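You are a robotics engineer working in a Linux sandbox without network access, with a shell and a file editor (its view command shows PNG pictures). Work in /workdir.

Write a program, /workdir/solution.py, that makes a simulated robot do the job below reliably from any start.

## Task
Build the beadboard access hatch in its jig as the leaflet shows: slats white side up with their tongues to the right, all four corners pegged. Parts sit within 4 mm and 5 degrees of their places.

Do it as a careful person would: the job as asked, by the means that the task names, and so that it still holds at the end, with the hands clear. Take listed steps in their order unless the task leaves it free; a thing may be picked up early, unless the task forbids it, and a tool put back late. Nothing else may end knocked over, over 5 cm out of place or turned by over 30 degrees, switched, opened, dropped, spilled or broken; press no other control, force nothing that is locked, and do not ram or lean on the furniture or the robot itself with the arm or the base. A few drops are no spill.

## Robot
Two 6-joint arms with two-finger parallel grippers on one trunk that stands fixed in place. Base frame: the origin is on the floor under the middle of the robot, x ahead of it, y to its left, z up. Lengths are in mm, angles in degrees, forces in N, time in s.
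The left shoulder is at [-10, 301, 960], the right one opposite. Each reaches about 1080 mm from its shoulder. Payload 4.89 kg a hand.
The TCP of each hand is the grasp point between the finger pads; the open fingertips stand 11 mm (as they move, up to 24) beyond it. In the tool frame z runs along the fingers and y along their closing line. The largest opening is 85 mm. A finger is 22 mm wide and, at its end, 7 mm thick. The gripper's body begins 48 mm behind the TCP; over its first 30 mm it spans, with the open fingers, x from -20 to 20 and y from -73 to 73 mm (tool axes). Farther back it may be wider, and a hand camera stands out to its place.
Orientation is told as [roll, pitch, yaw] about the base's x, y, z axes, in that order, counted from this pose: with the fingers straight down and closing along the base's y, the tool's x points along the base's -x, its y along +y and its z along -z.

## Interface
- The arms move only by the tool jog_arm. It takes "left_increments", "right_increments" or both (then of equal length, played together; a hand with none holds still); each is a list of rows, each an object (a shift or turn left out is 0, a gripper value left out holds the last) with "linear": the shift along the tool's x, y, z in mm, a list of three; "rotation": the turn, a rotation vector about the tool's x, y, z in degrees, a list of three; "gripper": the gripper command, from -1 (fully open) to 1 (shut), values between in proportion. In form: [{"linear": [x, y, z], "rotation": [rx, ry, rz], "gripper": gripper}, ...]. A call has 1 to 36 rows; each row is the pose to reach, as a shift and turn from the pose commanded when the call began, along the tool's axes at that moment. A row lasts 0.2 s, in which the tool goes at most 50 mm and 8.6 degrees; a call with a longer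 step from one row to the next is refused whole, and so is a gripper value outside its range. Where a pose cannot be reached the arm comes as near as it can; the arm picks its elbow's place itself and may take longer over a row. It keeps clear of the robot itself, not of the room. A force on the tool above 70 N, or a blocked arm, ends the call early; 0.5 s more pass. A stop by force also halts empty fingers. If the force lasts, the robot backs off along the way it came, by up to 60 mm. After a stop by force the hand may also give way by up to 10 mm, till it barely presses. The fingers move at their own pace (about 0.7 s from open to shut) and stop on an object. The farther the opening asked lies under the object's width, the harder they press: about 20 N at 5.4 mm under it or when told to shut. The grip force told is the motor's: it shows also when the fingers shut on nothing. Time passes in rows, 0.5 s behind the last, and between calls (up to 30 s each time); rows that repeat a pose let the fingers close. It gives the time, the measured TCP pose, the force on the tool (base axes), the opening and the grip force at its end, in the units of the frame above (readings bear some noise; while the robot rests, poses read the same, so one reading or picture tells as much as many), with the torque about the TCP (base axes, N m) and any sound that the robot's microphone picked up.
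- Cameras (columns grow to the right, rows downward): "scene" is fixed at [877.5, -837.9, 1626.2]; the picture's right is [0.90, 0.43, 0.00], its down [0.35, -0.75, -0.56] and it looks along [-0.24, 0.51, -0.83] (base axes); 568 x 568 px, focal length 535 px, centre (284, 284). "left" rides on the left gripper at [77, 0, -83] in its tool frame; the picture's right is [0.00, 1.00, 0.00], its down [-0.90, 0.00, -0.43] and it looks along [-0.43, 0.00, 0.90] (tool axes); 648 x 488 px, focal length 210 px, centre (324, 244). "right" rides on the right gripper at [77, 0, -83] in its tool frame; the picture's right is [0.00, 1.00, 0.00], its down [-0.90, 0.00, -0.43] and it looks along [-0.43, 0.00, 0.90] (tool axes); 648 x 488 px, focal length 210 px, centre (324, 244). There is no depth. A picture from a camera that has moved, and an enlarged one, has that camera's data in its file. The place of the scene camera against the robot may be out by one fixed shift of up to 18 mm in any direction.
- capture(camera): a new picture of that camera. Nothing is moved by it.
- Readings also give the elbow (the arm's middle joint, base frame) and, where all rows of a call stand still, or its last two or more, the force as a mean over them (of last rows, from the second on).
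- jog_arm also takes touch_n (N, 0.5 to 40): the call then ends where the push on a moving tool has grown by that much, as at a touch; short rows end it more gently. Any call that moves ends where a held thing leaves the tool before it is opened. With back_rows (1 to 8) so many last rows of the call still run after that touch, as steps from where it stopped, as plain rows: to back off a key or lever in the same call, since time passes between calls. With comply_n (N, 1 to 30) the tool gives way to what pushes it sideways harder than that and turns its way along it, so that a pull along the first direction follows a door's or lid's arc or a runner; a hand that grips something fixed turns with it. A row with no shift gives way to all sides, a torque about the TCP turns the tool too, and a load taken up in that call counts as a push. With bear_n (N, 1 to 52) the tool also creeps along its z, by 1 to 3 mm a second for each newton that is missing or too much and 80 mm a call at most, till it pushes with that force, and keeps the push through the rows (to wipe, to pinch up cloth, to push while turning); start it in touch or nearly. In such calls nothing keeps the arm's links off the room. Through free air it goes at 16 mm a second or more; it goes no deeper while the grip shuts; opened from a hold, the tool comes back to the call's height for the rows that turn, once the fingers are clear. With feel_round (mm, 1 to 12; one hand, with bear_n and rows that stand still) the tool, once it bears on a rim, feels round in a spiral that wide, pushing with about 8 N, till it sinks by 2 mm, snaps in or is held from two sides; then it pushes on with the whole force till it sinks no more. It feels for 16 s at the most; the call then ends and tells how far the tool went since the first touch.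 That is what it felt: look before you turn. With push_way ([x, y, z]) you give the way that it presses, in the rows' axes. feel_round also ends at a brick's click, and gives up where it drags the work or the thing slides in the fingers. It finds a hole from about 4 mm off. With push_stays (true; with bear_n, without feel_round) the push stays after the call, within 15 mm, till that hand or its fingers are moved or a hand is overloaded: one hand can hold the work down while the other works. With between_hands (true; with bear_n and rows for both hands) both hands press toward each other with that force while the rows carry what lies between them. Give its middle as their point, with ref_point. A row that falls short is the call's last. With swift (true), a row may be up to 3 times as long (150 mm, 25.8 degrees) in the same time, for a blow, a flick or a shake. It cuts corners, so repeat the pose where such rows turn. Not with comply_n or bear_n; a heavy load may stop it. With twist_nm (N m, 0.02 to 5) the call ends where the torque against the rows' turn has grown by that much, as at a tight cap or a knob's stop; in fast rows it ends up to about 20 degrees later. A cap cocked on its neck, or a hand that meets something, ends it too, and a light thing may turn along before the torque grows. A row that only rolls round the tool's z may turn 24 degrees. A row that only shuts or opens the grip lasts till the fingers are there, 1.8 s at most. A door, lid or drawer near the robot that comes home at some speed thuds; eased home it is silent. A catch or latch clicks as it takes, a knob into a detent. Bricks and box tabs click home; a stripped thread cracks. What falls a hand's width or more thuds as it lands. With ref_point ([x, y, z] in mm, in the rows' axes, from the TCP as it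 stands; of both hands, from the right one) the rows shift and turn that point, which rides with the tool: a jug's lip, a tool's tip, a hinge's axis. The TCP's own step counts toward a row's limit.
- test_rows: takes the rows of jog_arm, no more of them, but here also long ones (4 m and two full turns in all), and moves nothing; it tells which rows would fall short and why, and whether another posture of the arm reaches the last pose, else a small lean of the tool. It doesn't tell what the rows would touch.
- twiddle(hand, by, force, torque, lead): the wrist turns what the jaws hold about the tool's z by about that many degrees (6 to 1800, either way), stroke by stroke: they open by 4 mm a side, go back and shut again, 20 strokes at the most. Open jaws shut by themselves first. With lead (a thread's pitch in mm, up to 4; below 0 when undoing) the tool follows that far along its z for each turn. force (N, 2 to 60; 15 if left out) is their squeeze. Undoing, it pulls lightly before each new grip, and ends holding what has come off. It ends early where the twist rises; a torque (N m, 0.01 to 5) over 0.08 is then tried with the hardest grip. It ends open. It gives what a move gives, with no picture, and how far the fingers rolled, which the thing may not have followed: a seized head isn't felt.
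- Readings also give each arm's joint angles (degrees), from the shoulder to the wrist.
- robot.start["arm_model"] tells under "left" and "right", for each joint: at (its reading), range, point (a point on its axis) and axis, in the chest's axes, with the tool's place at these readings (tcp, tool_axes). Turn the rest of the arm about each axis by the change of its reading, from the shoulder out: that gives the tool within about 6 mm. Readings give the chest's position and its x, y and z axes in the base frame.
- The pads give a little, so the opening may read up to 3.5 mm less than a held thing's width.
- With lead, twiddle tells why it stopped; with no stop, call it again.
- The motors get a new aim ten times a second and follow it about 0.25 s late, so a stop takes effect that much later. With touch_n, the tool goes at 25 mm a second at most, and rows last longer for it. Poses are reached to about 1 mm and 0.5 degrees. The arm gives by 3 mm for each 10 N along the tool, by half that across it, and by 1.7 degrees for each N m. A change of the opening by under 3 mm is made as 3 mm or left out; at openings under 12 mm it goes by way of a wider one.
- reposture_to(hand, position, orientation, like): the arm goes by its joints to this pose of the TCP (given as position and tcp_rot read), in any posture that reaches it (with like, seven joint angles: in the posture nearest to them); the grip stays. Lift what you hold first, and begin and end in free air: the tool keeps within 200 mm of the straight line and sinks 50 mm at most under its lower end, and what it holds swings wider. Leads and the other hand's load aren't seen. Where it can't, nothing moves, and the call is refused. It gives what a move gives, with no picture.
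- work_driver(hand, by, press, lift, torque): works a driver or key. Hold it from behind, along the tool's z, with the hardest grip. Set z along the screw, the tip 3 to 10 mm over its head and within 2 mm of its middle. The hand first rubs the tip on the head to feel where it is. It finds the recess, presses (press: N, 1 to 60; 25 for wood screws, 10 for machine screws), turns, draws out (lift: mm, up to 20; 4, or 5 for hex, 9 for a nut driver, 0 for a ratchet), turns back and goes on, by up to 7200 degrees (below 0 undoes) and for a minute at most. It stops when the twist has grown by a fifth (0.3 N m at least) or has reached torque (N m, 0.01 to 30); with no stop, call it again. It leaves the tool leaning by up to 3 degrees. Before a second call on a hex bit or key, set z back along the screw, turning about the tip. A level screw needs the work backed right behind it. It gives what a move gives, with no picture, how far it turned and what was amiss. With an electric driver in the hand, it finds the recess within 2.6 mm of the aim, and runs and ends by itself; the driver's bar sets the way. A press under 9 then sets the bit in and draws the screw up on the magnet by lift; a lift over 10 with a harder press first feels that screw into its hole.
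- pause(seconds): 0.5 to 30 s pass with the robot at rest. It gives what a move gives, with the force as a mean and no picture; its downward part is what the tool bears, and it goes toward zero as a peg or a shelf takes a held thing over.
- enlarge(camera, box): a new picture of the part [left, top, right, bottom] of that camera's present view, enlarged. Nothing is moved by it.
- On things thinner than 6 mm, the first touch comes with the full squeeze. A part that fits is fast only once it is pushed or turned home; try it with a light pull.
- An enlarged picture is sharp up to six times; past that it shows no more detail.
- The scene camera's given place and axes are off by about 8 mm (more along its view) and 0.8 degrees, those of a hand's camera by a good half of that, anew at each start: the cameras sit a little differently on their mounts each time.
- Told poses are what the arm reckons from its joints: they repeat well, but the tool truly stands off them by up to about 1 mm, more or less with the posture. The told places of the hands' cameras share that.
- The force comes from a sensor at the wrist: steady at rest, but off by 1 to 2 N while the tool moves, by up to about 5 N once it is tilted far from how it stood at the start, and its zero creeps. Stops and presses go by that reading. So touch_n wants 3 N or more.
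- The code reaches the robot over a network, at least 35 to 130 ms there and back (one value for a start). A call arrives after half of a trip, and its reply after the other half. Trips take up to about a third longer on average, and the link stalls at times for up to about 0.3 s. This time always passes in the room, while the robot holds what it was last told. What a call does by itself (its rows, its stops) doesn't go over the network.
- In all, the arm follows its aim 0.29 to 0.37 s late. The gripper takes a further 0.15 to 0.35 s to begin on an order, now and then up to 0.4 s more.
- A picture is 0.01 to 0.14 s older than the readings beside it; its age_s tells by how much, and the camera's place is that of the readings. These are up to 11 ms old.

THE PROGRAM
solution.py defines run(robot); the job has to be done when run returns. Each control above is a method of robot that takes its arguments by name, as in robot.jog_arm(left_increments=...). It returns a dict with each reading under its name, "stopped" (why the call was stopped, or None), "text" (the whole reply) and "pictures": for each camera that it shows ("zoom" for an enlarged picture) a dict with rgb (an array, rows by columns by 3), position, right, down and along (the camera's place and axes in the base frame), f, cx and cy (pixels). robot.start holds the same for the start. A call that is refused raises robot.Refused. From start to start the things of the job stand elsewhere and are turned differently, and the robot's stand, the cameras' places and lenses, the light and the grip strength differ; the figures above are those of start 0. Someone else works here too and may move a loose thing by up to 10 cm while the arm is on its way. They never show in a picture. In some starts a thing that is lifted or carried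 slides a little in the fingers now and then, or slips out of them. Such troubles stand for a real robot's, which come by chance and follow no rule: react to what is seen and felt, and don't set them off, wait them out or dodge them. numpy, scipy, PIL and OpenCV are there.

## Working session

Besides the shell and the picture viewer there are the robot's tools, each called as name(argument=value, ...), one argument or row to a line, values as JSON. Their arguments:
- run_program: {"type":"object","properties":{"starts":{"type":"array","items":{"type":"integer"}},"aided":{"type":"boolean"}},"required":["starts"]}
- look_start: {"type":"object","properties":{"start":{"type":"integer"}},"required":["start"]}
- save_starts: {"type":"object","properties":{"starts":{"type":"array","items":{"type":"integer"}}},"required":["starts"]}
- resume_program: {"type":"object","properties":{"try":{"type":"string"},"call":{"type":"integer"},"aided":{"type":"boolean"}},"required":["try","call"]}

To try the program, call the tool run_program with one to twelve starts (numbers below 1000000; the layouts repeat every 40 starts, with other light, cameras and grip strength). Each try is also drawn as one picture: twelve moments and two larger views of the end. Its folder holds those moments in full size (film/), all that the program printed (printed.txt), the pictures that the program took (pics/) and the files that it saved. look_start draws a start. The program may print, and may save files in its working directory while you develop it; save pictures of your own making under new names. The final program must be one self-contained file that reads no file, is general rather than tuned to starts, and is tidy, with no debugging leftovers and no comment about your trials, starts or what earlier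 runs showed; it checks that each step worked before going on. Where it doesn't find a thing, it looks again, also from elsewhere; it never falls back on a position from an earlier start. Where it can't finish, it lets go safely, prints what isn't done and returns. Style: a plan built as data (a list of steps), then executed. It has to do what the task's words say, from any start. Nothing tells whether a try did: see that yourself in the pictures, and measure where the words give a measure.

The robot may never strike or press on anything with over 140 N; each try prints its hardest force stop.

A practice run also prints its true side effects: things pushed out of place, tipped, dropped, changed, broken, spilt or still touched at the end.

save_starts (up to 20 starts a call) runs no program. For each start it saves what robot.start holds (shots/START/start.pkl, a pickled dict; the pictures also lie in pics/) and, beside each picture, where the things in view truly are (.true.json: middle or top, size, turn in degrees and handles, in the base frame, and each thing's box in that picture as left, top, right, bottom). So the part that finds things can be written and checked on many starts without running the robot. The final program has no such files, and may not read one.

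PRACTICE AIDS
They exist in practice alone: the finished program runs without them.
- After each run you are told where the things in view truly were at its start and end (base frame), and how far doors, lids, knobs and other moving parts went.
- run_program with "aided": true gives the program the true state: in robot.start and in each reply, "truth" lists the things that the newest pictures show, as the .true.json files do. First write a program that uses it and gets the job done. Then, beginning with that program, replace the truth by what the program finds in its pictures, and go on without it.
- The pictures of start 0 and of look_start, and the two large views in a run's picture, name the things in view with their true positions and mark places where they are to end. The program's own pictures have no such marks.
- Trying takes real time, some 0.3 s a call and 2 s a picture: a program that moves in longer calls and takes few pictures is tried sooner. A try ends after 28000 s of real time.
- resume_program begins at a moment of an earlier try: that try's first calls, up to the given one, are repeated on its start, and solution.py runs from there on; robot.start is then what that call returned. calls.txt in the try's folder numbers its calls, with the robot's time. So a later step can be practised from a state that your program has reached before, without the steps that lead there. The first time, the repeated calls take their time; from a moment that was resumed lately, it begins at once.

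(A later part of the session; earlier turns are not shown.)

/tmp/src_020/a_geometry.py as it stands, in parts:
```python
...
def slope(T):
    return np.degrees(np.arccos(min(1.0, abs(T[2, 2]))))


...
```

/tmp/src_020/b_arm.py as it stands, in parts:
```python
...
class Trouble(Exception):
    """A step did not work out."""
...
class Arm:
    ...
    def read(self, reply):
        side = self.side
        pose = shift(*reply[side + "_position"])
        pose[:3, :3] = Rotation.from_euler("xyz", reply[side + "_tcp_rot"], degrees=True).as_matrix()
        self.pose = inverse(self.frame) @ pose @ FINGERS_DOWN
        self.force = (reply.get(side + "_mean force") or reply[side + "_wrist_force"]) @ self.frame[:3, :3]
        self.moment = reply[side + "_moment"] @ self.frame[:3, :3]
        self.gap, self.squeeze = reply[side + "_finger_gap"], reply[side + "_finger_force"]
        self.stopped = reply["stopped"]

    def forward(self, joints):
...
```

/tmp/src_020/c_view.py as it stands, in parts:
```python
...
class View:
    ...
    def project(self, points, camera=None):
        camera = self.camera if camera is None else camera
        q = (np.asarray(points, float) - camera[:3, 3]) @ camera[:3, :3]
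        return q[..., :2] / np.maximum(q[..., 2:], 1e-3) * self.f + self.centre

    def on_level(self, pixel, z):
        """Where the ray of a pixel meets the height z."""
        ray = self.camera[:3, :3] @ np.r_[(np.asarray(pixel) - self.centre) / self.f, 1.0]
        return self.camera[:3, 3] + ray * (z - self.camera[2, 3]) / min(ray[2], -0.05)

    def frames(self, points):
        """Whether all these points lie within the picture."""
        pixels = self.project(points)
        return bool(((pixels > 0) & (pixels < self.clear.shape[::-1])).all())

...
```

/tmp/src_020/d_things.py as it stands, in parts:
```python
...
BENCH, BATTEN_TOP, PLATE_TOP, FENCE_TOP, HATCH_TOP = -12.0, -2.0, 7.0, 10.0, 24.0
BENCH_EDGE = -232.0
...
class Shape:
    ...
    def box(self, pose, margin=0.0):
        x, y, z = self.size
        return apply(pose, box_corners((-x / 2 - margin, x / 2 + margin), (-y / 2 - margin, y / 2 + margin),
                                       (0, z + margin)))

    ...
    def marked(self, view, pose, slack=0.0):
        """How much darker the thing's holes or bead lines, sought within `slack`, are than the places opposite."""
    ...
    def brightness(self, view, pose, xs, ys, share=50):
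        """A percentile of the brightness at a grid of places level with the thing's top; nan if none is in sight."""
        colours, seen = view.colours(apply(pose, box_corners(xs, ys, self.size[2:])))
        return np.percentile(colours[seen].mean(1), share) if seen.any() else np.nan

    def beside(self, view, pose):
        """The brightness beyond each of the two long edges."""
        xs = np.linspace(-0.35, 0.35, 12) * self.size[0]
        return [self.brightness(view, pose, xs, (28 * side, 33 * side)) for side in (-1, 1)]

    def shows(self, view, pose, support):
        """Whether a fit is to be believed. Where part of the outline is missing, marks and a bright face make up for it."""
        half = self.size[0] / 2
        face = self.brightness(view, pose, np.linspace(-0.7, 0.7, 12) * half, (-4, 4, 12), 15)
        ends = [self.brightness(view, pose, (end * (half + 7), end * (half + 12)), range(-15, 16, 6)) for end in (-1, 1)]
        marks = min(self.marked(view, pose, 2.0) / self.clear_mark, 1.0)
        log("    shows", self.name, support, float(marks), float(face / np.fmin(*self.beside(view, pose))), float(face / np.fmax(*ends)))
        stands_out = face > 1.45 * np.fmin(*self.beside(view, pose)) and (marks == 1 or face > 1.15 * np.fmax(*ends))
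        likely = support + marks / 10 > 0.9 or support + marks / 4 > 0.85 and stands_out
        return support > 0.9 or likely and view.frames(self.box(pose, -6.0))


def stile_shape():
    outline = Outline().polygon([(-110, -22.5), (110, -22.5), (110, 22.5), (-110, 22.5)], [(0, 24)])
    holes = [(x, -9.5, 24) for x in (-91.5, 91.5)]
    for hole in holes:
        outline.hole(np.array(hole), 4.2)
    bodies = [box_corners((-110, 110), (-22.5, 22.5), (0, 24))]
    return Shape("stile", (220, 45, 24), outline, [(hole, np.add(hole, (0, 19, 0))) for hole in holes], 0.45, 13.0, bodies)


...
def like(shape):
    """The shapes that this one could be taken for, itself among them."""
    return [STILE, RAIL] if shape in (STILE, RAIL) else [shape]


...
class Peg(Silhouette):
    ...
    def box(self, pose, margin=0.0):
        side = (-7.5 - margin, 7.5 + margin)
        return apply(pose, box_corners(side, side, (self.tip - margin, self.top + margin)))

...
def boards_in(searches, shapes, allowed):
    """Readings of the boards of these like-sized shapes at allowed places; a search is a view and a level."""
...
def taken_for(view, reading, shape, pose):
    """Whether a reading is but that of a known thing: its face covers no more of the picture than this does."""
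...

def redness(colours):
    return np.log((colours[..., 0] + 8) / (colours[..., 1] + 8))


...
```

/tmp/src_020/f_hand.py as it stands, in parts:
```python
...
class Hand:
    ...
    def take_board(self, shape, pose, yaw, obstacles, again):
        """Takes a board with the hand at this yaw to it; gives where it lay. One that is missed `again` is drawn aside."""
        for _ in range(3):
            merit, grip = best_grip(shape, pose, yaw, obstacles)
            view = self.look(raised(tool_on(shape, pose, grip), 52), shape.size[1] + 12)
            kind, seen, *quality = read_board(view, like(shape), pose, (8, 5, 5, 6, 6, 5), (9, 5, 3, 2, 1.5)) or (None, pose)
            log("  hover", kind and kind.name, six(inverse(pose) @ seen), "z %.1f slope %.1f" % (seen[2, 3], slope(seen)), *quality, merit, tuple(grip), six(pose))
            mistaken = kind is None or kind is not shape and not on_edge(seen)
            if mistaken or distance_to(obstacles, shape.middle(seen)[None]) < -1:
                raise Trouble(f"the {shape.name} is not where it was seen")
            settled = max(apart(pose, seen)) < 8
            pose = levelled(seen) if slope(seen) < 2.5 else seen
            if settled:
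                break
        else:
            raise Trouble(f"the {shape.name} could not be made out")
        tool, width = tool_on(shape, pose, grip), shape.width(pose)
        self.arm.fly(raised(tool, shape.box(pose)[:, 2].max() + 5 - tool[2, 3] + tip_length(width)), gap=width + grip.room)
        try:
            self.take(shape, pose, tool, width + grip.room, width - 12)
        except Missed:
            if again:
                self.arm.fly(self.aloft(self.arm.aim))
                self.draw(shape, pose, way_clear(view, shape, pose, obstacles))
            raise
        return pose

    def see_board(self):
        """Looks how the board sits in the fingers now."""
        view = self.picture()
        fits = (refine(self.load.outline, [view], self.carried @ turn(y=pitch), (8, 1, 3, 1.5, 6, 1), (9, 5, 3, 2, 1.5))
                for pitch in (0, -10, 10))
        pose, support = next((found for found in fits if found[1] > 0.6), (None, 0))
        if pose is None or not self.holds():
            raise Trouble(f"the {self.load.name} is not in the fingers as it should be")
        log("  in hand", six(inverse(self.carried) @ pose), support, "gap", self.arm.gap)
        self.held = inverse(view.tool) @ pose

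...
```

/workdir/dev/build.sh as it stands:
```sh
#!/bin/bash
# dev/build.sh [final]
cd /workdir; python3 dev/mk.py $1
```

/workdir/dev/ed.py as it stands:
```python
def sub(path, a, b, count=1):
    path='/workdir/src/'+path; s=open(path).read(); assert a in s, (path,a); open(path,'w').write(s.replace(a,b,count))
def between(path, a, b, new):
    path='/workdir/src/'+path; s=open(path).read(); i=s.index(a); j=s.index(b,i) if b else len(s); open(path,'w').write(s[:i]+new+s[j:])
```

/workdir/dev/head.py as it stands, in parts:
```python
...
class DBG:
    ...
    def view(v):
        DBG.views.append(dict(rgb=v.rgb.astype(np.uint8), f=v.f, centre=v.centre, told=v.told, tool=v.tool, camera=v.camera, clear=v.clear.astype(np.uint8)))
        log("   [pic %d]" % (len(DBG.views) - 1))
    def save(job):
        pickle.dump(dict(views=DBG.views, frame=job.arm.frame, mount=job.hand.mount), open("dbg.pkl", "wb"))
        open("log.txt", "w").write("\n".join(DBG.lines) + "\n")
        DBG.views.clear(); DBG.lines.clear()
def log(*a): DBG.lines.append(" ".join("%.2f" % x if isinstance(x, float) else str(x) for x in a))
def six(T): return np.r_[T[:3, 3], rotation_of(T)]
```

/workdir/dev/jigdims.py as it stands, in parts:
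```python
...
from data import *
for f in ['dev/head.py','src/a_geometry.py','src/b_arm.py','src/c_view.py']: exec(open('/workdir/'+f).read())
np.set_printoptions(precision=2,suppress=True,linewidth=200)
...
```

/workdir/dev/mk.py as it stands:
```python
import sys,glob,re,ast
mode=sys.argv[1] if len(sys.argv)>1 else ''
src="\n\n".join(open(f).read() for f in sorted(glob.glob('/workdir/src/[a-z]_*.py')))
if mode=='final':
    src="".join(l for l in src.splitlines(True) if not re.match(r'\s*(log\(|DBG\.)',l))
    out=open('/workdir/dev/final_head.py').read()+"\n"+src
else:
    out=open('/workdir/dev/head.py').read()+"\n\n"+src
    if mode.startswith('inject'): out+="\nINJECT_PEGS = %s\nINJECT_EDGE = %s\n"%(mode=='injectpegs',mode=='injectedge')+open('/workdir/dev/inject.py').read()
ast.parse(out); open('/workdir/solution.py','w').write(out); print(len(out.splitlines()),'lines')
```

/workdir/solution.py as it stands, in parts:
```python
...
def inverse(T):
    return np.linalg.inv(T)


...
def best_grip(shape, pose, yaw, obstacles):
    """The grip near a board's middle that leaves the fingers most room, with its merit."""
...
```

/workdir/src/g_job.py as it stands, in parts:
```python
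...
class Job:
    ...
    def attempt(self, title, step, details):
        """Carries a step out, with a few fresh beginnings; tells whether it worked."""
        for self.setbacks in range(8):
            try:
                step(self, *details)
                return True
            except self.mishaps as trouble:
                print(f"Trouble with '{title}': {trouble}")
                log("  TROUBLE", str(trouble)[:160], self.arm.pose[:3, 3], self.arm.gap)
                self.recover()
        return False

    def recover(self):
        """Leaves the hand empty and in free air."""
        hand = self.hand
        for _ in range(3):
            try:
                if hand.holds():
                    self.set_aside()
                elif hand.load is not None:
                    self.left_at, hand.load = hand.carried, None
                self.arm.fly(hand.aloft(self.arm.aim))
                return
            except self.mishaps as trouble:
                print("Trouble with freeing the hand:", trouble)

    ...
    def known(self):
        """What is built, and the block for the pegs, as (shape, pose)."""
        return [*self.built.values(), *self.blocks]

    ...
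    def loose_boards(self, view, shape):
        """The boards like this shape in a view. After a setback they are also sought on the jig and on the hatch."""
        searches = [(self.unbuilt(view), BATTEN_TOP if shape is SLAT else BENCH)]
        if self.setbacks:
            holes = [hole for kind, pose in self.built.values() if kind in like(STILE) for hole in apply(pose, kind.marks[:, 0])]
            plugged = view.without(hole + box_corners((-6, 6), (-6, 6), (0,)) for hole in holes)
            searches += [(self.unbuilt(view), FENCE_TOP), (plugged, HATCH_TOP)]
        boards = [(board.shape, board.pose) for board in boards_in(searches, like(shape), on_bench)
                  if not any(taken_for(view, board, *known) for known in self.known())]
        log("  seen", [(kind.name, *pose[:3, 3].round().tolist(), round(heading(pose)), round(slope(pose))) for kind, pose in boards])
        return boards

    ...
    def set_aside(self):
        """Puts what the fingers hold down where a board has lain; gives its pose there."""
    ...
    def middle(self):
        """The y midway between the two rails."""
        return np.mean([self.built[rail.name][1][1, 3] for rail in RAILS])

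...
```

```bash
cd /workdir; cat > dev/e_tmp.py <<'EOF'
from ed import *
between('d_things.py', '    def shows(self', '\n\ndef stile_shape', '''    def shows(self, view, pose, support):
        """Whether a fit is to be believed. Where part of the outline is missing, marks and a bright face make up for it."""
        half = self.size[0] / 2
        face, glare = (self.brightness(view, pose, np.linspace(-0.7, 0.7, 12) * half, (-4, 4, 12), share) for share in (15, 85))
        ends = [self.brightness(view, pose, (end * (half + 7), end * (half + 12)), range(-15, 16, 6)) for end in (-1, 1)]
        marks = min(self.marked(view, pose, 2.0) / self.clear_mark, 1.0)
        log("    shows", self.name, support, float(marks), float(face / np.fmin(*self.beside(view, pose))), float(face / np.fmax(*ends)), float(face / glare))
        if self.silhouette and slope(pose) < 45 and marks < 0.5:
            return False
        stands_out = face > 1.45 * np.fmin(*self.beside(view, pose)) and (marks == 1 or face > 1.15 * np.fmax(*ends))
        likely = support + marks / 10 > 0.9 or support + marks / 4 > 0.85 and stands_out
        return support > 0.9 or likely and face > 0.65 * glare and view.frames(self.box(pose, -6.0))
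''')
sub('g_job.py', '''        boards = [(board.shape, board.pose) for board in boards_in(searches, like(shape), on_bench)
                  if not any(taken_for(view, board, *known) for known in self.known())]
''', '''        boards = [(board.shape, board.pose) for board in boards_in(searches, like(shape), on_bench)
                  if not beyond_bench(view, board) and not any(taken_for(view, board, *known) for known in self.known())]
''')
sub('d_things.py', '''def redness(colours):''', '''def beyond_bench(view, reading):
    """Whether a reading is of something that is seen past the bench's front edge."""
    shape, pose = reading[:2]
    return view.on_level(view.project(shape.middle(pose)), BENCH + shape.size[2])[1] < BENCH_EDGE


def redness(colours):''')
sub('g_job.py', '''            self.set_aside()
            self.left_at = place
            raise Trouble("something lies in the way in the jig")''', '''            self.recover()
            self.left_at = place
            raise Trouble("the board was stopped over the jig")''')
EOF
cd dev; python3 e_tmp.py; cd ..; dev/build.sh; for d in runs/020_*; do echo $d $(grep -c TROUBLE $d/log.txt); done; grep -h -B6 'TROUBLE the stile is not' runs/020_*/log.txt | grep -v pic | cut -c1-200 | head -60
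```

```text
1804 lines
runs/020_start111 0
runs/020_start122 9
runs/020_start123 5
runs/020_start131 0
runs/020_start136 5
runs/020_start140 0
runs/020_start141 1
runs/020_start142 3
runs/020_start143 0
runs/020_start144 0
runs/020_start145 0
runs/020_start146 3
    shows stile 0.13 0.25 0.93 1.35
    shows stile 0.15 0.71 1.06 1.24
  seen [('stile', -175.0, -92.0, -11.0, 180, 1), ('stile', 255.0, 13.0, -13.0, 87, 2)]
    shows stile 0.15 0.48 1.05 1.01
  hover None [ 0. -0.  0.  0. -0. -0.] z -12.6 slope 1.7 2.41 (180, 0, 9) [255.48  12.55 -12.59  -1.24   1.41  87.31]
  TROUBLE the stile is not where it was seen [255.69  13.63  73.98] 57.10
--
    shows stile 0.53 1.00 3.04 1.47
    shows rail 0.53 0.48 0.77 1.57
  seen [('stile', -175.0, -92.0, -11.0, 180, 1), ('stile', 254.0, 14.0, -12.0, 87, 2)]
    shows stile 0.15 0.48 1.10 1.01
  hover None [ 0.  0.  0. -0. -0.  0.] z -11.8 slope 1.7 3.21 (180, 0, 9) [253.5   14.02 -11.82  -1.29   1.35  87.31]
  TROUBLE the stile is not where it was seen [253.84  14.75  75.08] 57.10
--
    shows rail 0.50 0.84 0.78 2.09
    shows rail 0.61 0.01 0.72 2.17
  seen [('stile', -175.0, -92.0, -11.0, 180, 1), ('stile', 254.0, 10.0, -11.0, 87, 2)]
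    shows stile 0.18 0.49 1.16 1.01
  hover None [ 0. -0.  0.  0.  0. -0.] z -11.4 slope 1.7 3.56 (180, 0, 9) [253.63  10.48 -11.45  -1.35   1.36  87.25]
  TROUBLE the stile is not where it was seen [254.22  10.73  75.28] 57.10
--
    shows stile 0.15 0.90 1.02 nan
    shows stile 0.08 0.51 1.02 1.08
  seen [('stile', -131.0, -106.0, -11.0, 178, 2), ('stile', 255.0, 14.0, -10.0, 87, 2)]
    shows stile 0.24 0.36 1.13 1.50
  hover None [-0. -0.  0. -0.  0. -0.] z -10.4 slope 1.7 3.90 (180, 0, 9) [255.14  13.66 -10.43  -1.45   1.27  87.4 ]
  TROUBLE the stile is not where it was seen [255.41  15.08  76.18] 56.80
--
    shows stile 0.40 0.04 0.96 2.84
    shows stile 0.43 0.55 0.82 2.15
  seen [('stile', -131.0, -106.0, -11.0, 178, 1), ('stile', -129.0, -108.0, 44.0, -3, 80), ('stile', 256.0, 14.0, -11.0, 87, 2)]
    shows stile 0.25 0.29 1.09 1.41
  hover None [ 0.  0.  0. -0.  0.  0.] z -11.4 slope 1.8 3.57 (180, 0, 9) [255.93  13.67 -11.4   -1.44   1.39  87.42]
  TROUBLE the stile is not where it was seen [256.12  14.23  75.78] 57.20
--
    shows rail 0.51 0.73 0.99 2.16
    shows rail 0.41 1.00 1.05 2.31
  seen [('stile', -132.0, -106.0, -11.0, 178, 1), ('stile', 254.0, 13.0, -11.0, 87, 2)]
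    shows stile 0.17 0.37 1.12 1.51
  hover None [ 0.  0. -0.  0. -0.  0.] z -10.7 slope 1.9 3.90 (180, 0, 9) [254.05  13.39 -10.73  -1.54   1.45  87.22]
  TROUBLE the stile is not where it was seen [254.21  13.88  75.88] 57.20
--
    shows rail 0.08 0.33 0.87 0.92
    shows stile 0.09 0.78 0.80 0.71
  seen [('rail', -179.0, -5.0, -11.0, -174, 1), ('rail', -196.0, 117.0, -12.0, 172, 1), ('stile', -211.0, -83.0, -11.0, -178, 1), ('stile', -124.0, -174.0, -11.0, 172, 1)]
    shows stile 0.05 1.00 0.74 0.33
  hover None [ 0. -0.  0.  0.  0.  0.] z -11.2 slope 1.4 3.90 (0, 0, 9) [-123.78 -173.66  -11.21   -0.15    2.05  172.37]
  TROUBLE the stile is not where it was seen [-122.72 -173.24   75.33] 57.20
--
    shows stile 0.94 0.00 1.07 1.01
    shows stile 0.55 0.09 1.22 0.97
  seen [('stile', -211.0, -84.0, -11.0, -178, 2), ('stile', 253.0, 15.0, -12.0, 87, 2)]
    shows stile 0.11 0.58 1.32 1.05
  hover None [-0.  0.  0.  0. -0. -0.] z -12.4 slope 2.0 2.59 (180, -30, 9) [252.74  14.79 -12.38  -1.43   1.64  87.18]
  TROUBLE the stile is not where it was seen [251.   -13.92  75.33] 56.80
--
    shows rail 0.52 1.00 2.83 1.25
    shows stile 0.15 1.00 1.23 2.11
  seen [('stile', -211.0, -84.0, -10.0, -178, 2), ('stile', 222.0, -7.0, 10.0, 89, 0)]
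    shows stile 0.35 1.00 0.74 0.83
```

```bash
cd /workdir; cat > dev/e_tmp.py <<'EOF'
from ed import *
sub('f_hand.py', "merit, grip = best_grip(shape, pose, yaw, obstacles)\n", "_, grip = best_grip(shape, pose, yaw, obstacles)\n")
sub('f_hand.py', "kind, seen, *quality = read_board", "kind, seen, *_ = read_board")
sub('f_hand.py', ", *quality, merit, tuple(grip), six(pose))", ", *_, tuple(grip), six(pose))")
sub('f_hand.py', '''        pose, support = next((found for found in fits if found[1] > 0.6), (None, 0))
''', '''        pose = next((pose for pose, support in fits if support > 0.6), None)
''')
sub('f_hand.py', '''six(inverse(self.carried) @ pose), support, "gap"''', '''six(inverse(self.carried) @ pose), 0, "gap"''')
sub('b_arm.py', '''        self.force = (reply.get(side + "_mean force") or reply[side + "_wrist_force"]) @ self.frame[:3, :3]
        self.moment = reply[side + "_moment"] @ self.frame[:3, :3]
        self.gap, self.squeeze = reply[side + "_finger_gap"], reply[side + "_finger_force"]
        self.stopped = reply["stopped"]
''', '''        DBG.read(self, reply)
        self.gap, self.stopped = reply[side + "_finger_gap"], reply["stopped"]
''')
EOF
cd dev; python3 e_tmp.py; cd ..; grep -n '\.force\|\.moment\|\.squeeze' src/*.py | grep -v 'log('
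python3 - <<'EOF'
p='/workdir/dev/head.py'; s=open(p).read()
s=s.replace("    def save(job):",'''    def read(arm, reply):
        side = arm.side
        arm.force = (reply.get(side + "_mean force") or reply[side + "_wrist_force"]) @ arm.frame[:3, :3]
        arm.moment = reply[side + "_moment"] @ arm.frame[:3, :3]
        arm.squeeze = reply[side + "_finger_force"]
    def save(job):''')
open(p,'w').write(s)
EOF
cat > dev/lint.py <<'EOF'
import ast,sys,collections
src=open('/workdir/solution.py').read(); tree=ast.parse(src)
names=collections.Counter(); 
for n in ast.walk(tree):
    if isinstance(n,ast.Name) and isinstance(n.ctx,ast.Load): names[n.id]+=1
    if isinstance(n,ast.Attribute) and isinstance(n.ctx,ast.Load): names[n.attr]+=1
for n in ast.walk(tree):
    if isinstance(n,(ast.FunctionDef,ast.ClassDef)) and not names[n.name] and not n.name.startswith('__'): print('unused def',n.name)
    if isinstance(n,ast.Attribute) and isinstance(n.ctx,ast.Store) and not names[n.attr]: print('unused attr',n.attr)
    if isinstance(n,ast.FunctionDef):
        st={m.id for m in ast.walk(n) if isinstance(m,ast.Name) and isinstance(m.ctx,ast.Store)}|{a.arg for a in n.args.args}
        ld={m.id for m in ast.walk(n) if isinstance(m,ast.Name) and isinstance(m.ctx,ast.Load)}
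        u=st-ld-{'_','self'}
        if u: print('unused in',n.name,u)
for n in tree.body:
    if isinstance(n,ast.Assign):
        for m in ast.walk(n):
            if isinstance(m,ast.Name) and isinstance(m.ctx,ast.Store) and not names[m.id]: print('unused global',m.id)
print('longest line',max(map(len,src.splitlines())), 'over 130:',sum(len(l)>130 for l in src.splitlines()))
EOF
dev/build.sh final; python3 dev/lint.py; python3 -c "import solution"; grep -n 'log\b\|DBG\|six(' solution.py
```

```text
1756 lines
unused in anywhere {'y'}
unused def run
unused in facing {'reach'}
longest line 129 over 130: 0
791:    return np.log((colours[..., 0] + 8) / (colours[..., 1] + 8))
```

```bash
cd /workdir; dev/build.sh; rm -rf /tmp/src_021; cp -r src /tmp/src_021; cd dev; (OMP_NUM_THREADS=1 nohup python3 t_drop.py 018 > /tmp/t_drop.txt 2>&1 &) ; sleep 5; cat /tmp/t_drop.txt; head -20 slatdata.py
```

```text
1807 lines
from env import *
import re,glob
def cases(kind='slat'):
    "survey and hover views with their logged results"
    out=[]
    for d in sorted(glob.glob('/workdir/runs/01[3-9]_start*')+glob.glob('/workdir/runs/02*_start*')):
        try: L=open(d+'/log.txt').read().splitlines()
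        except: continue
        run=d.split('/')[-1]; pic=None; step=''
        for l in L:
            if l.startswith('=='): step=l
            m=re.match(r'\s+\[pic (\d+)\]',l)
            if m: pic=int(m.group(1))
            if ('slat' in step)==(kind=='slat') and 'peg' not in step:
                if l.startswith('  seen'): out.append((run,pic,'survey',step,l))
                if l.startswith('  hover'): out.append((run,pic,'hover',step,l))
    return out
_c={}
def view_of(run,pic):
    if run not in _c: _c.clear(); _c[run]=views(run+'/../'+run) if False else views_exact(run)
```

run_program(
  starts=[200,201,202,203,204,205,206,207,208,209,210,211],
)

```text
start 200: the program ran to its end; ended at 709 s after 357 calls; force stops 0; side effects: none; picture: runs/021_start200/film.png
truly, at the start (base frame, mm): grooved stile middle [387.0, -114.0, 752.0], turned 38.0 degrees; tenoned rail middle [544.0, -37.0, 752.0], turned -46.0 degrees; grooved stile middle [483.0, -82.0, 752.0], turned 51.0 degrees; tenoned rail middle [628.0, -6.0, 752.0], turned -44.0 degrees; beadboard slat middle [877.0, -572.0, 755.0], turned 45.0 degrees; button peg middle [613.0, -281.0, 757.0], turned 121.0 degrees; beadboard slat middle [931.0, -518.0, 755.0], turned 45.0 degrees; button peg middle [598.0, -361.0, 757.0], turned 171.0 degrees; beadboard slat middle [986.0, -464.0, 755.0], turned 45.0 degrees; button peg middle [679.0, -455.0, 757.0], turned 125.0 degrees; beadboard slat middle [1040.0, -409.0, 755.0], turned 45.0 degrees; button peg middle [729.0, -488.0, 757.0], turned 149.0 degrees; leaflet middle [925.0, 18.0, 873.0], turned -52.0 degrees
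truly, at the end (base frame, mm): grooved stile middle [684.0, -161.0, 764.0], turned -45.0 degrees; tenoned rail middle [694.0, -295.0, 764.0], turned -45.0 degrees; grooved stile middle [829.0, -305.0, 764.0], turned 135.0 degrees; tenoned rail middle [819.0, -171.0, 764.0], turned 135.0 degrees; beadboard slat middle [712.0, -187.0, 764.0], turned -45.0 degrees; button peg middle [626.0, -232.0, 770.0], turned 122.0 degrees; beadboard slat middle [742.0, -217.0, 764.0], turned -45.0 degrees; button peg middle [887.0, -234.0, 770.0], turned 173.0 degrees; beadboard slat middle [771.0, -247.0, 764.0], turned -45.0 degrees; button peg middle [755.0, -103.0, 770.0], turned 123.0 degrees; beadboard slat middle [801.0, -277.0, 764.0], turned -45.0 degrees; button peg middle [757.0, -364.0, 770.0], turned 145.0 degrees; leaflet middle [925.0, 18.0, 873.0], turned -52.0 degrees
Trouble with 'slide the right stile onto the tenons': the hand was stopped on its way: stopped in row 4 (right hand): the held thing left the tool; the commanded pose is now the measured one

start 201: the program ran to its end; ended at 655 s after 335 calls; force stops 0; side effects: none; picture: runs/021_start201/film.png
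truly, at the start (base frame, mm): grooved stile middle [413.0, -89.0, 752.0], turned 41.0 degrees; tenoned rail middle [496.0, 63.0, 752.0], turned -36.0 degrees; grooved stile middle [453.0, -13.0, 752.0], turned 45.0 degrees; tenoned rail middle [569.0, 130.0, 752.0], turned 125.0 degrees; beadboard slat middle [877.0, -502.0, 755.0], turned 45.0 degrees; button peg middle [595.0, -293.0, 757.0], turned -94.0 degrees; beadboard slat middle [931.0, -447.0, 755.0], turned 45.0 degrees; button peg middle [645.0, -246.0, 757.0], turned -109.0 degrees; beadboard slat middle [986.0, -393.0, 755.0], turned 45.0 degrees; button peg middle [637.0, -333.0, 757.0], turned -9.0 degrees; beadboard slat middle [1063.0, -314.0, 755.0], turned 46.0 degrees; button peg middle [755.0, -387.0, 757.0], turned 144.0 degrees; leaflet middle [844.0, 113.0, 873.0], turned -41.0 degrees
truly, at the end (base frame, mm): grooved stile middle [684.0, -90.0, 764.0], turned -45.0 degrees; tenoned rail middle [694.0, -224.0, 764.0], turned -45.0 degrees; grooved stile middle [829.0, -235.0, 764.0], turned 135.0 degrees; tenoned rail middle [819.0, -100.0, 764.0], turned 135.0 degrees; beadboard slat middle [712.0, -116.0, 764.0], turned -45.0 degrees; button peg middle [626.0, -161.0, 770.0], turned -92.0 degrees; beadboard slat middle [742.0, -146.0, 764.0], turned -45.0 degrees; button peg middle [887.0, -163.0, 770.0], turned -105.0 degrees; beadboard slat middle [771.0, -176.0, 764.0], turned -45.0 degrees; button peg middle [756.0, -32.0, 770.0], turned -11.0 degrees; beadboard slat middle [802.0, -206.0, 764.0], turned -45.0 degrees; button peg middle [757.0, -292.0, 770.0], turned 146.0 degrees; leaflet middle [844.0, 113.0, 873.0], turned -41.0 degrees

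start 202: the program ran to its end; ended at 668 s after 351 calls; force stops 0; side effects: none; picture: runs/021_start202/film.png
truly, at the start (base frame, mm): grooved stile middle [407.0, -55.0, 752.0], turned 42.0 degrees; tenoned rail middle [565.0, 37.0, 752.0], turned -44.0 degrees; grooved stile middle [481.0, -14.0, 752.0], turned 45.0 degrees; tenoned rail middle [590.0, 136.0, 752.0], turned 143.0 degrees; beadboard slat middle [783.0, -458.0, 751.0], turned 38.0 degrees; button peg middle [595.0, -247.0, 762.0], turned -45.0 degrees; beadboard slat middle [931.0, -447.0, 755.0], turned 45.0 degrees; button peg middle [634.0, -255.0, 757.0], turned 71.0 degrees; beadboard slat middle [986.0, -393.0, 755.0], turned 45.0 degrees; button peg middle [537.0, -253.0, 757.0], turned 14.0 degrees; beadboard slat middle [1077.0, -303.0, 751.0], turned 44.0 degrees; button peg middle [583.0, -297.0, 757.0], turned -33.0 degrees; leaflet middle [865.0, 75.0, 873.0], turned -45.0 degrees
truly, at the end (base frame, mm): grooved stile middle [684.0, -90.0, 764.0], turned -45.0 degrees; tenoned rail middle [694.0, -224.0, 764.0], turned -45.0 degrees; grooved stile middle [829.0, -235.0, 764.0], turned 135.0 degrees; tenoned rail middle [818.0, -100.0, 764.0], turned 135.0 degrees; beadboard slat middle [711.0, -117.0, 764.0], turned -45.0 degrees; button peg middle [626.0, -162.0, 770.0], turned -45.0 degrees; beadboard slat middle [741.0, -146.0, 764.0], turned -45.0 degrees; button peg middle [755.0, -32.0, 770.0], turned 69.0 degrees; beadboard slat middle [771.0, -176.0, 764.0], turned -45.0 degrees; button peg middle [758.0, -293.0, 770.0], turned 10.0 degrees; beadboard slat middle [801.0, -206.0, 764.0], turned -45.0 degrees; button peg middle [887.0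, -163.0, 770.0], turned -32.0 degrees; leaflet middle [865.0, 75.0, 873.0], turned -45.0 degrees

start 203: the program ran to its end; ended at 700 s after 343 calls; force stops 0; side effects: none; picture: runs/021_start203/film.png
truly, at the start (base frame, mm): grooved stile middle [389.0, 27.0, 752.0], turned -137.0 degrees; tenoned rail middle [558.0, 114.0, 752.0], turned -43.0 degrees; grooved stile middle [535.0, -20.0, 752.0], turned 43.0 degrees; tenoned rail middle [634.0, 189.0, 752.0], turned -45.0 degrees; beadboard slat middle [857.0, -425.0, 753.0], turned 40.0 degrees; button peg middle [565.0, -177.0, 757.0], turned 142.0 degrees; beadboard slat middle [967.0, -412.0, 755.0], turned 45.0 degrees; button peg middle [656.0, -237.0, 762.0], turned -45.0 degrees; beadboard slat middle [1021.0, -357.0, 755.0], turned 45.0 degrees; button peg middle [757.0, -369.0, 757.0], turned 39.0 degrees; beadboard slat middle [1076.0, -303.0, 755.0], turned 45.0 degrees; button peg middle [786.0, -327.0, 757.0], turned -127.0 degrees; leaflet middle [911.0, 161.0, 873.0], turned -53.0 degrees
truly, at the end (base frame, mm): grooved stile middle [719.0, -55.0, 764.0], turned -45.0 degrees; tenoned rail middle [730.0, -189.0, 764.0], turned -45.0 degrees; grooved stile middle [864.0, -200.0, 764.0], turned 135.0 degrees; tenoned rail middle [854.0, -65.0, 764.0], turned 135.0 degrees; beadboard slat middle [747.0, -81.0, 764.0], turned -45.0 degrees; button peg middle [792.0, -258.0, 770.0], turned 147.0 degrees; beadboard slat middle [777.0, -111.0, 764.0], turned -45.0 degrees; button peg middle [791.0, 3.0, 770.0], turned -45.0 degrees; beadboard slat middle [807.0, -141.0, 764.0], turned -45.0 degrees; button peg middle [661.0, -126.0, 770.0], turned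 33.0 degrees; beadboard slat middle [836.0, -171.0, 764.0], turned -45.0 degrees; button peg middle [922.0, -128.0, 770.0], turned -124.0 degrees; leaflet middle [911.0, 161.0, 873.0], turned -53.0 degrees

start 204: the program ran to its end; ended at 670 s after 341 calls; force stops 0; side effects: none; picture: runs/021_start204/film.png
truly, at the start (base frame, mm): grooved stile middle [457.0, -170.0, 752.0], turned 45.0 degrees; tenoned rail middle [575.0, -51.0, 752.0], turned -47.0 degrees; grooved stile middle [484.0, -76.0, 752.0], turned 40.0 degrees; tenoned rail middle [573.0, 71.0, 752.0], turned 132.0 degrees; beadboard slat middle [877.0, -572.0, 755.0], turned 45.0 degrees; button peg middle [618.0, -410.0, 757.0], turned -129.0 degrees; beadboard slat middle [931.0, -518.0, 755.0], turned 45.0 degrees; button peg middle [567.0, -294.0, 757.0], turned 118.0 degrees; beadboard slat middle [986.0, -464.0, 755.0], turned 45.0 degrees; button peg middle [560.0, -339.0, 757.0], turned -131.0 degrees; beadboard slat middle [1040.0, -409.0, 755.0], turned 45.0 degrees; button peg middle [668.0, -334.0, 757.0], turned -127.0 degrees; leaflet middle [875.0, 64.0, 873.0], turned -38.0 degrees
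truly, at the end (base frame, mm): grooved stile middle [684.0, -161.0, 764.0], turned -45.0 degrees; tenoned rail middle [694.0, -295.0, 764.0], turned -45.0 degrees; grooved stile middle [829.0, -306.0, 764.0], turned 135.0 degrees; tenoned rail middle [818.0, -171.0, 764.0], turned 135.0 degrees; beadboard slat middle [711.0, -187.0, 764.0], turned -45.0 degrees; button peg middle [755.0, -103.0, 770.0], turned -123.0 degrees; beadboard slat middle [741.0, -217.0, 764.0], turned -45.0 degrees; button peg middle [757.0, -363.0, 770.0], turned 120.0 degrees; beadboard slat middle [771.0, -247.0, 764.0], turned -45.0 degrees; button peg middle [625.0, -232.0, 770.0], turned -125.0 degrees; beadboard slat middle [801.0, -277.0, 764.0], turned -45.0 degrees; button peg middle [887.0, -234.0, 770.0], turned -123.0 degrees; leaflet middle [875.0, 64.0, 873.0], turned -38.0 degrees

start 205: the program ran to its end; ended at 648 s after 337 calls; force stops 0; side effects: none; picture: runs/021_start205/film.png
truly, at the start (base frame, mm): grooved stile middle [395.0, -75.0, 752.0], turned 44.0 degrees; tenoned rail middle [563.0, 59.0, 752.0], turned -39.0 degrees; grooved stile middle [471.0, -15.0, 752.0], turned 38.0 degrees; tenoned rail middle [643.0, 97.0, 752.0], turned 129.0 degrees; beadboard slat middle [823.0, -461.0, 753.0], turned 33.0 degrees; button peg middle [622.0, -227.0, 757.0], turned 120.0 degrees; beadboard slat middle [931.0, -447.0, 755.0], turned 45.0 degrees; button peg middle [574.0, -213.0, 757.0], turned 168.0 degrees; beadboard slat middle [986.0, -393.0, 755.0], turned 45.0 degrees; button peg middle [646.0, -256.0, 757.0], turned -178.0 degrees; beadboard slat middle [1046.0, -334.0, 755.0], turned 42.0 degrees; button peg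 middle [688.0, -403.0, 757.0], turned 122.0 degrees; leaflet middle [865.0, 140.0, 873.0], turned -51.0 degrees
truly, at the end (base frame, mm): grooved stile middle [684.0, -90.0, 764.0], turned -45.0 degrees; tenoned rail middle [694.0, -224.0, 764.0], turned -45.0 degrees; grooved stile middle [829.0, -235.0, 764.0], turned 135.0 degrees; tenoned rail middle [818.0, -100.0, 764.0], turned 135.0 degrees; beadboard slat middle [711.0, -117.0, 764.0], turned -45.0 degrees; button peg middle [626.0, -161.0, 770.0], turned 124.0 degrees; beadboard slat middle [741.0, -147.0, 764.0], turned -45.0 degrees; button peg middle [758.0, -293.0, 770.0], turned 169.0 degrees; beadboard slat middle [771.0, -177.0, 764.0], turned -45.0 degrees; button peg middle [756.0, -32.0, 770.0], turned -176.0 degrees; beadboard slat middle [801.0, -207.0, 764.0], turned -45.0 degrees; button peg middle [887.0, -164.0, 770.0], turned 123.0 degrees; leaflet middle [865.0, 140.0, 873.0], turned -51.0 degrees

start 206: the program ran to its end; ended at 766 s after 357 calls; force stops 0; side effects: none; picture: runs/021_start206/film.png
truly, at the start (base frame, mm): grooved stile middle [433.0, -10.0, 752.0], turned 39.0 degrees; tenoned rail middle [571.0, 76.0, 752.0], turned -45.0 degrees; grooved stile middle [540.0, 0.0, 752.0], turned 41.0 degrees; tenoned rail middle [664.0, 113.0, 752.0], turned -62.0 degrees; beadboard slat middle [912.0, -467.0, 755.0], turned 45.0 degrees; button peg middle [688.0, -224.0, 757.0], turned -56.0 degrees; beadboard slat middle [960.0, -419.0, 755.0], turned 47.0 degrees; button peg middle [681.0, -308.0, 747.0], turned 111.0 degrees; beadboard slat middle [1021.0, -358.0, 755.0], turned 45.0 degrees; button peg middle [833.0, -393.0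, 757.0], turned -177.0 degrees; beadboard slat middle [1076.0, -303.0, 755.0], turned 45.0 degrees; button peg middle [801.0, -323.0, 753.0], turned -77.0 degrees; leaflet middle [921.0, 147.0, 873.0], turned -48.0 degrees
truly, at the end (base frame, mm): grooved stile middle [719.0, -55.0, 764.0], turned -45.0 degrees; tenoned rail middle [730.0, -189.0, 764.0], turned -45.0 degrees; grooved stile middle [864.0, -200.0, 764.0], turned 135.0 degrees; tenoned rail middle [854.0, -65.0, 764.0], turned 135.0 degrees; beadboard slat middle [747.0, -81.0, 764.0], turned -45.0 degrees; button peg middle [922.0, -129.0, 770.0], turned -56.0 degrees; beadboard slat middle [777.0, -111.0, 764.0], turned -45.0 degrees; button peg middle [791.0, 3.0, 770.0], turned -99.0 degrees; beadboard slat middle [807.0, -141.0, 764.0], turned -45.0 degrees; button peg middle [792.0, -258.0, 770.0], turned -172.0 degrees; beadboard slat middle [836.0, -171.0, 764.0], turned -45.0 degrees; button peg middle [661.0, -126.0, 770.0], turned -83.0 degrees; leaflet middle [921.0, 147.0, 873.0], turned -48.0 degrees

start 207: the program ran to its end; ended at 694 s after 344 calls; force stops 0; side effects: none; picture: runs/021_start207/film.png
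truly, at the start (base frame, mm): grooved stile middle [466.0, -98.0, 752.0], turned -137.0 degrees; tenoned rail middle [613.0, -20.0, 752.0], turned 132.0 degrees; grooved stile middle [545.0, -72.0, 752.0], turned 43.0 degrees; tenoned rail middle [611.0, 105.0, 752.0], turned -45.0 degrees; beadboard slat middle [852.0, -514.0, 754.0], turned 55.0 degrees; button peg middle [612.0, -299.0, 757.0], turned 67.0 degrees; beadboard slat middle [967.0, -483.0, 755.0], turned 45.0 degrees; button peg middle [664.0, -288.0, 757.0], turned 70.0 degrees; beadboard slat middle [1021.0, -428.0, 755.0], turned 45.0 degrees; button peg middle [769.0, -372.0, 757.0], turned -176.0 degrees; beadboard slat middle [1076.0, -374.0, 755.0], turned 45.0 degrees; button peg middle [856.0, -412.0, 757.0], turned 59.0 degrees; leaflet middle [874.0, 100.0, 873.0], turned -53.0 degrees
truly, at the end (base frame, mm): grooved stile middle [719.0, -126.0, 764.0], turned -45.0 degrees; tenoned rail middle [730.0, -260.0, 764.0], turned -45.0 degrees; grooved stile middle [864.0, -271.0, 764.0], turned 135.0 degrees; tenoned rail middle [854.0, -136.0, 764.0], turned 135.0 degrees; beadboard slat middle [746.0, -152.0, 764.0], turned -45.0 degrees; button peg middle [661.0, -197.0, 770.0], turned 67.0 degrees; beadboard slat middle [776.0, -182.0, 764.0], turned -45.0 degrees; button peg middle [922.0, -199.0, 770.0], turned 70.0 degrees; beadboard slat middle [806.0, -212.0, 764.0], turned -45.0 degrees; button peg middle [790.0, -67.0, 770.0], turned -172.0 degrees; beadboard slat middle [836.0, -242.0, 764.0], turned -45.0 degrees; button peg middle [793.0, -329.0, 770.0], turned 58.0 degrees; leaflet middle [874.0, 100.0, 873.0], turned -53.0 degrees

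start 208: the program ran to its end; ended at 722 s after 339 calls; force stops 0; side effects: none; picture: runs/021_start208/film.png
truly, at the start (base frame, mm): grooved stile middle [367.0, -41.0, 752.0], turned -129.0 degrees; tenoned rail middle [551.0, 60.0, 752.0], turned 136.0 degrees; grooved stile middle [476.0, -22.0, 752.0], turned 51.0 degrees; tenoned rail middle [620.0, 130.0, 752.0], turned -44.0 degrees; beadboard slat middle [877.0, -502.0, 755.0], turned 45.0 degrees; button peg middle [601.0, -293.0, 757.0], turned -143.0 degrees; beadboard slat middle [931.0, -447.0, 755.0], turned 45.0 degrees; button peg middle [651.0, -338.0, 757.0], turned 95.0 degrees; beadboard slat middle [986.0, -393.0, 755.0], turned 45.0 degrees; button peg middle [773.0, -385.0, 757.0], turned -5.0 degrees; beadboard slat middle [1040.0, -338.0, 755.0], turned 45.0 degrees; button peg middle [704.0, -327.0, 757.0], turned -78.0 degrees; leaflet middle [893.0, 81.0, 873.0], turned -45.0 degrees
truly, at the end (base frame, mm): grooved stile middle [685.0, -90.0, 764.0], turned -45.0 degrees; tenoned rail middle [694.0, -224.0, 764.0], turned -45.0 degrees; grooved stile middle [829.0, -235.0, 764.0], turned 135.0 degrees; tenoned rail middle [819.0, -101.0, 764.0], turned 135.0 degrees; beadboard slat middle [711.0, -117.0, 764.0], turned -45.0 degrees; button peg middle [626.0, -161.0, 770.0], turned -147.0 degrees; beadboard slat middle [741.0, -147.0, 764.0], turned -45.0 degrees; button peg middle [756.0, -32.0, 770.0], turned 96.0 degrees; beadboard slat middle [772.0, -176.0, 764.0], turned -45.0 degrees; button peg middle [758.0, -293.0, 770.0], turned -13.0 degrees; beadboard slat middle [802.0, -206.0, 764.0], turned -45.0 degrees; button peg middle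 [887.0, -164.0, 770.0], turned -79.0 degrees; leaflet middle [893.0, 81.0, 873.0], turned -45.0 degrees

start 209: the program ran to its end; ended at 719 s after 353 calls; force stops 0; side effects: none; picture: runs/021_start209/film.png
truly, at the start (base frame, mm): grooved stile middle [345.0, -7.0, 752.0], turned 49.0 degrees; tenoned rail middle [557.0, 32.0, 752.0], turned -49.0 degrees; grooved stile middle [475.0, 6.0, 752.0], turned 42.0 degrees; tenoned rail middle [589.0, 152.0, 752.0], turned -58.0 degrees; beadboard slat middle [877.0, -502.0, 755.0], turned 45.0 degrees; button peg middle [585.0, -179.0, 757.0], turned -65.0 degrees; beadboard slat middle [931.0, -447.0, 755.0], turned 45.0 degrees; button peg middle [637.0, -233.0, 757.0], turned 30.0 degrees; beadboard slat middle [986.0, -393.0, 755.0], turned 45.0 degrees; button peg middle [738.0, -434.0, 757.0], turned -89.0 degrees; beadboard slat middle [1040.0, -338.0, 755.0], turned 45.0 degrees; button peg middle [684.0, -370.0, 757.0], turned -67.0 degrees; leaflet middle [905.0, 103.0, 873.0], turned -38.0 degrees
truly, at the end (base frame, mm): grooved stile middle [684.0, -90.0, 764.0], turned -45.0 degrees; tenoned rail middle [818.0, -100.0, 764.0], turned 135.0 degrees; grooved stile middle [829.0, -235.0, 764.0], turned 135.0 degrees; tenoned rail middle [694.0, -224.0, 764.0], turned -45.0 degrees; beadboard slat middle [711.0, -117.0, 764.0], turned -45.0 degrees; button peg middle [758.0, -293.0, 770.0], turned -62.0 degrees; beadboard slat middle [741.0, -146.0, 764.0], turned -45.0 degrees; button peg middle [887.0, -164.0, 770.0], turned 33.0 degrees; beadboard slat middle [771.0, -176.0, 764.0], turned -45.0 degrees; button peg middle [625.0, -162.0, 770.0], turned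 -89.0 degrees; beadboard slat middle [801.0, -206.0, 764.0], turned -45.0 degrees; button peg middle [755.0, -32.0, 770.0], turned -101.0 degrees; leaflet middle [905.0, 103.0, 873.0], turned -38.0 degrees
Trouble with 'slide the near rail into the left stile': the hand was stopped on its way: stopped in row 4 (right hand): the held thing left the tool; the commanded pose is now the measured one

start 210: the program ran to its end; ended at 712 s after 348 calls; force stops 0; side effects: none; picture: runs/021_start210/film.png
truly, at the start (base frame, mm): grooved stile middle [511.0, -21.0, 752.0], turned 35.0 degrees; tenoned rail middle [572.0, 159.0, 752.0], turned -42.0 degrees; grooved stile middle [502.0, 115.0, 752.0], turned 46.0 degrees; tenoned rail middle [670.0, 180.0, 752.0], turned -48.0 degrees; beadboard slat middle [912.0, -396.0, 755.0], turned 45.0 degrees; button peg middle [631.0, -141.0, 762.0], turned -45.0 degrees; beadboard slat middle [967.0, -341.0, 755.0], turned 45.0 degrees; button peg middle [733.0, -249.0, 757.0], turned -85.0 degrees; beadboard slat middle [1021.0, -287.0, 755.0], turned 45.0 degrees; button peg middle [670.0, -248.0, 757.0], turned 152.0 degrees; beadboard slat middle [1076.0, -232.0, 755.0], turned 45.0 degrees; button peg middle [792.0, -289.0, 757.0], turned 120.0 degrees; leaflet middle [884.0, 201.0, 873.0], turned -47.0 degrees
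truly, at the end (base frame, mm): grooved stile middle [719.0, 16.0, 764.0], turned -45.0 degrees; tenoned rail middle [730.0, -118.0, 764.0], turned -45.0 degrees; grooved stile middle [865.0, -128.0, 764.0], turned 135.0 degrees; tenoned rail middle [854.0, 6.0, 764.0], turned 135.0 degrees; beadboard slat middle [746.0, -11.0, 764.0], turned -45.0 degrees; button peg middle [661.0, -55.0, 770.0], turned -45.0 degrees; beadboard slat middle [777.0, -40.0, 764.0], turned -45.0 degrees; button peg middle [923.0, -57.0, 770.0], turned -83.0 degrees; beadboard slat middle [806.0, -70.0, 764.0], turned -45.0 degrees; button peg middle [791.0, 74.0, 770.0], turned 147.0 degrees; beadboard slat middle [836.0, -100.0, 764.0], turned -45.0 degrees; button peg middle [794.0, -186.0, 770.0], turned 123.0 degrees; leaflet middle [884.0, 201.0, 873.0], turned -47.0 degrees

start 211: the program ran to its end; ended at 676 s after 338 calls; force stops 0; side effects: none; picture: runs/021_start211/film.png
truly, at the start (base frame, mm): grooved stile middle [408.0, -44.0, 752.0], turned 41.0 degrees; tenoned rail middle [541.0, 28.0, 752.0], turned -44.0 degrees; grooved stile middle [493.0, -18.0, 752.0], turned 46.0 degrees; tenoned rail middle [623.0, 90.0, 752.0], turned 132.0 degrees; beadboard slat middle [828.0, -470.0, 754.0], turned 45.0 degrees; button peg middle [595.0, -247.0, 762.0], turned -45.0 degrees; beadboard slat middle [931.0, -447.0, 755.0], turned 45.0 degrees; button peg middle [525.0, -213.0, 757.0], turned -125.0 degrees; beadboard slat middle [986.0, -393.0, 755.0], turned 45.0 degrees; button peg middle [614.0, -313.0, 757.0], turned -147.0 degrees; beadboard slat middle [1040.0, -338.0, 755.0], turned 45.0 degrees; button peg middle [734.0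, -334.0, 757.0], turned -114.0 degrees; leaflet middle [875.0, 133.0, 873.0], turned -39.0 degrees
truly, at the end (base frame, mm): grooved stile middle [684.0, -90.0, 764.0], turned -45.0 degrees; tenoned rail middle [694.0, -224.0, 764.0], turned -45.0 degrees; grooved stile middle [830.0, -234.0, 764.0], turned 135.0 degrees; tenoned rail middle [818.0, -100.0, 764.0], turned 135.0 degrees; beadboard slat middle [711.0, -117.0, 764.0], turned -45.0 degrees; button peg middle [626.0, -162.0, 770.0], turned -46.0 degrees; beadboard slat middle [741.0, -146.0, 764.0], turned -45.0 degrees; button peg middle [758.0, -292.0, 770.0], turned -118.0 degrees; beadboard slat middle [771.0, -176.0, 764.0], turned -45.0 degrees; button peg middle [755.0, -32.0, 770.0], turned -146.0 degrees; beadboard slat middle [801.0, -206.0, 764.0], turned -45.0 degrees; button peg middle [888.0, -163.0, 770.0], turned -116.0 degrees; leaflet middle [875.0, 133.0, 873.0], turned -39.0 degrees
```

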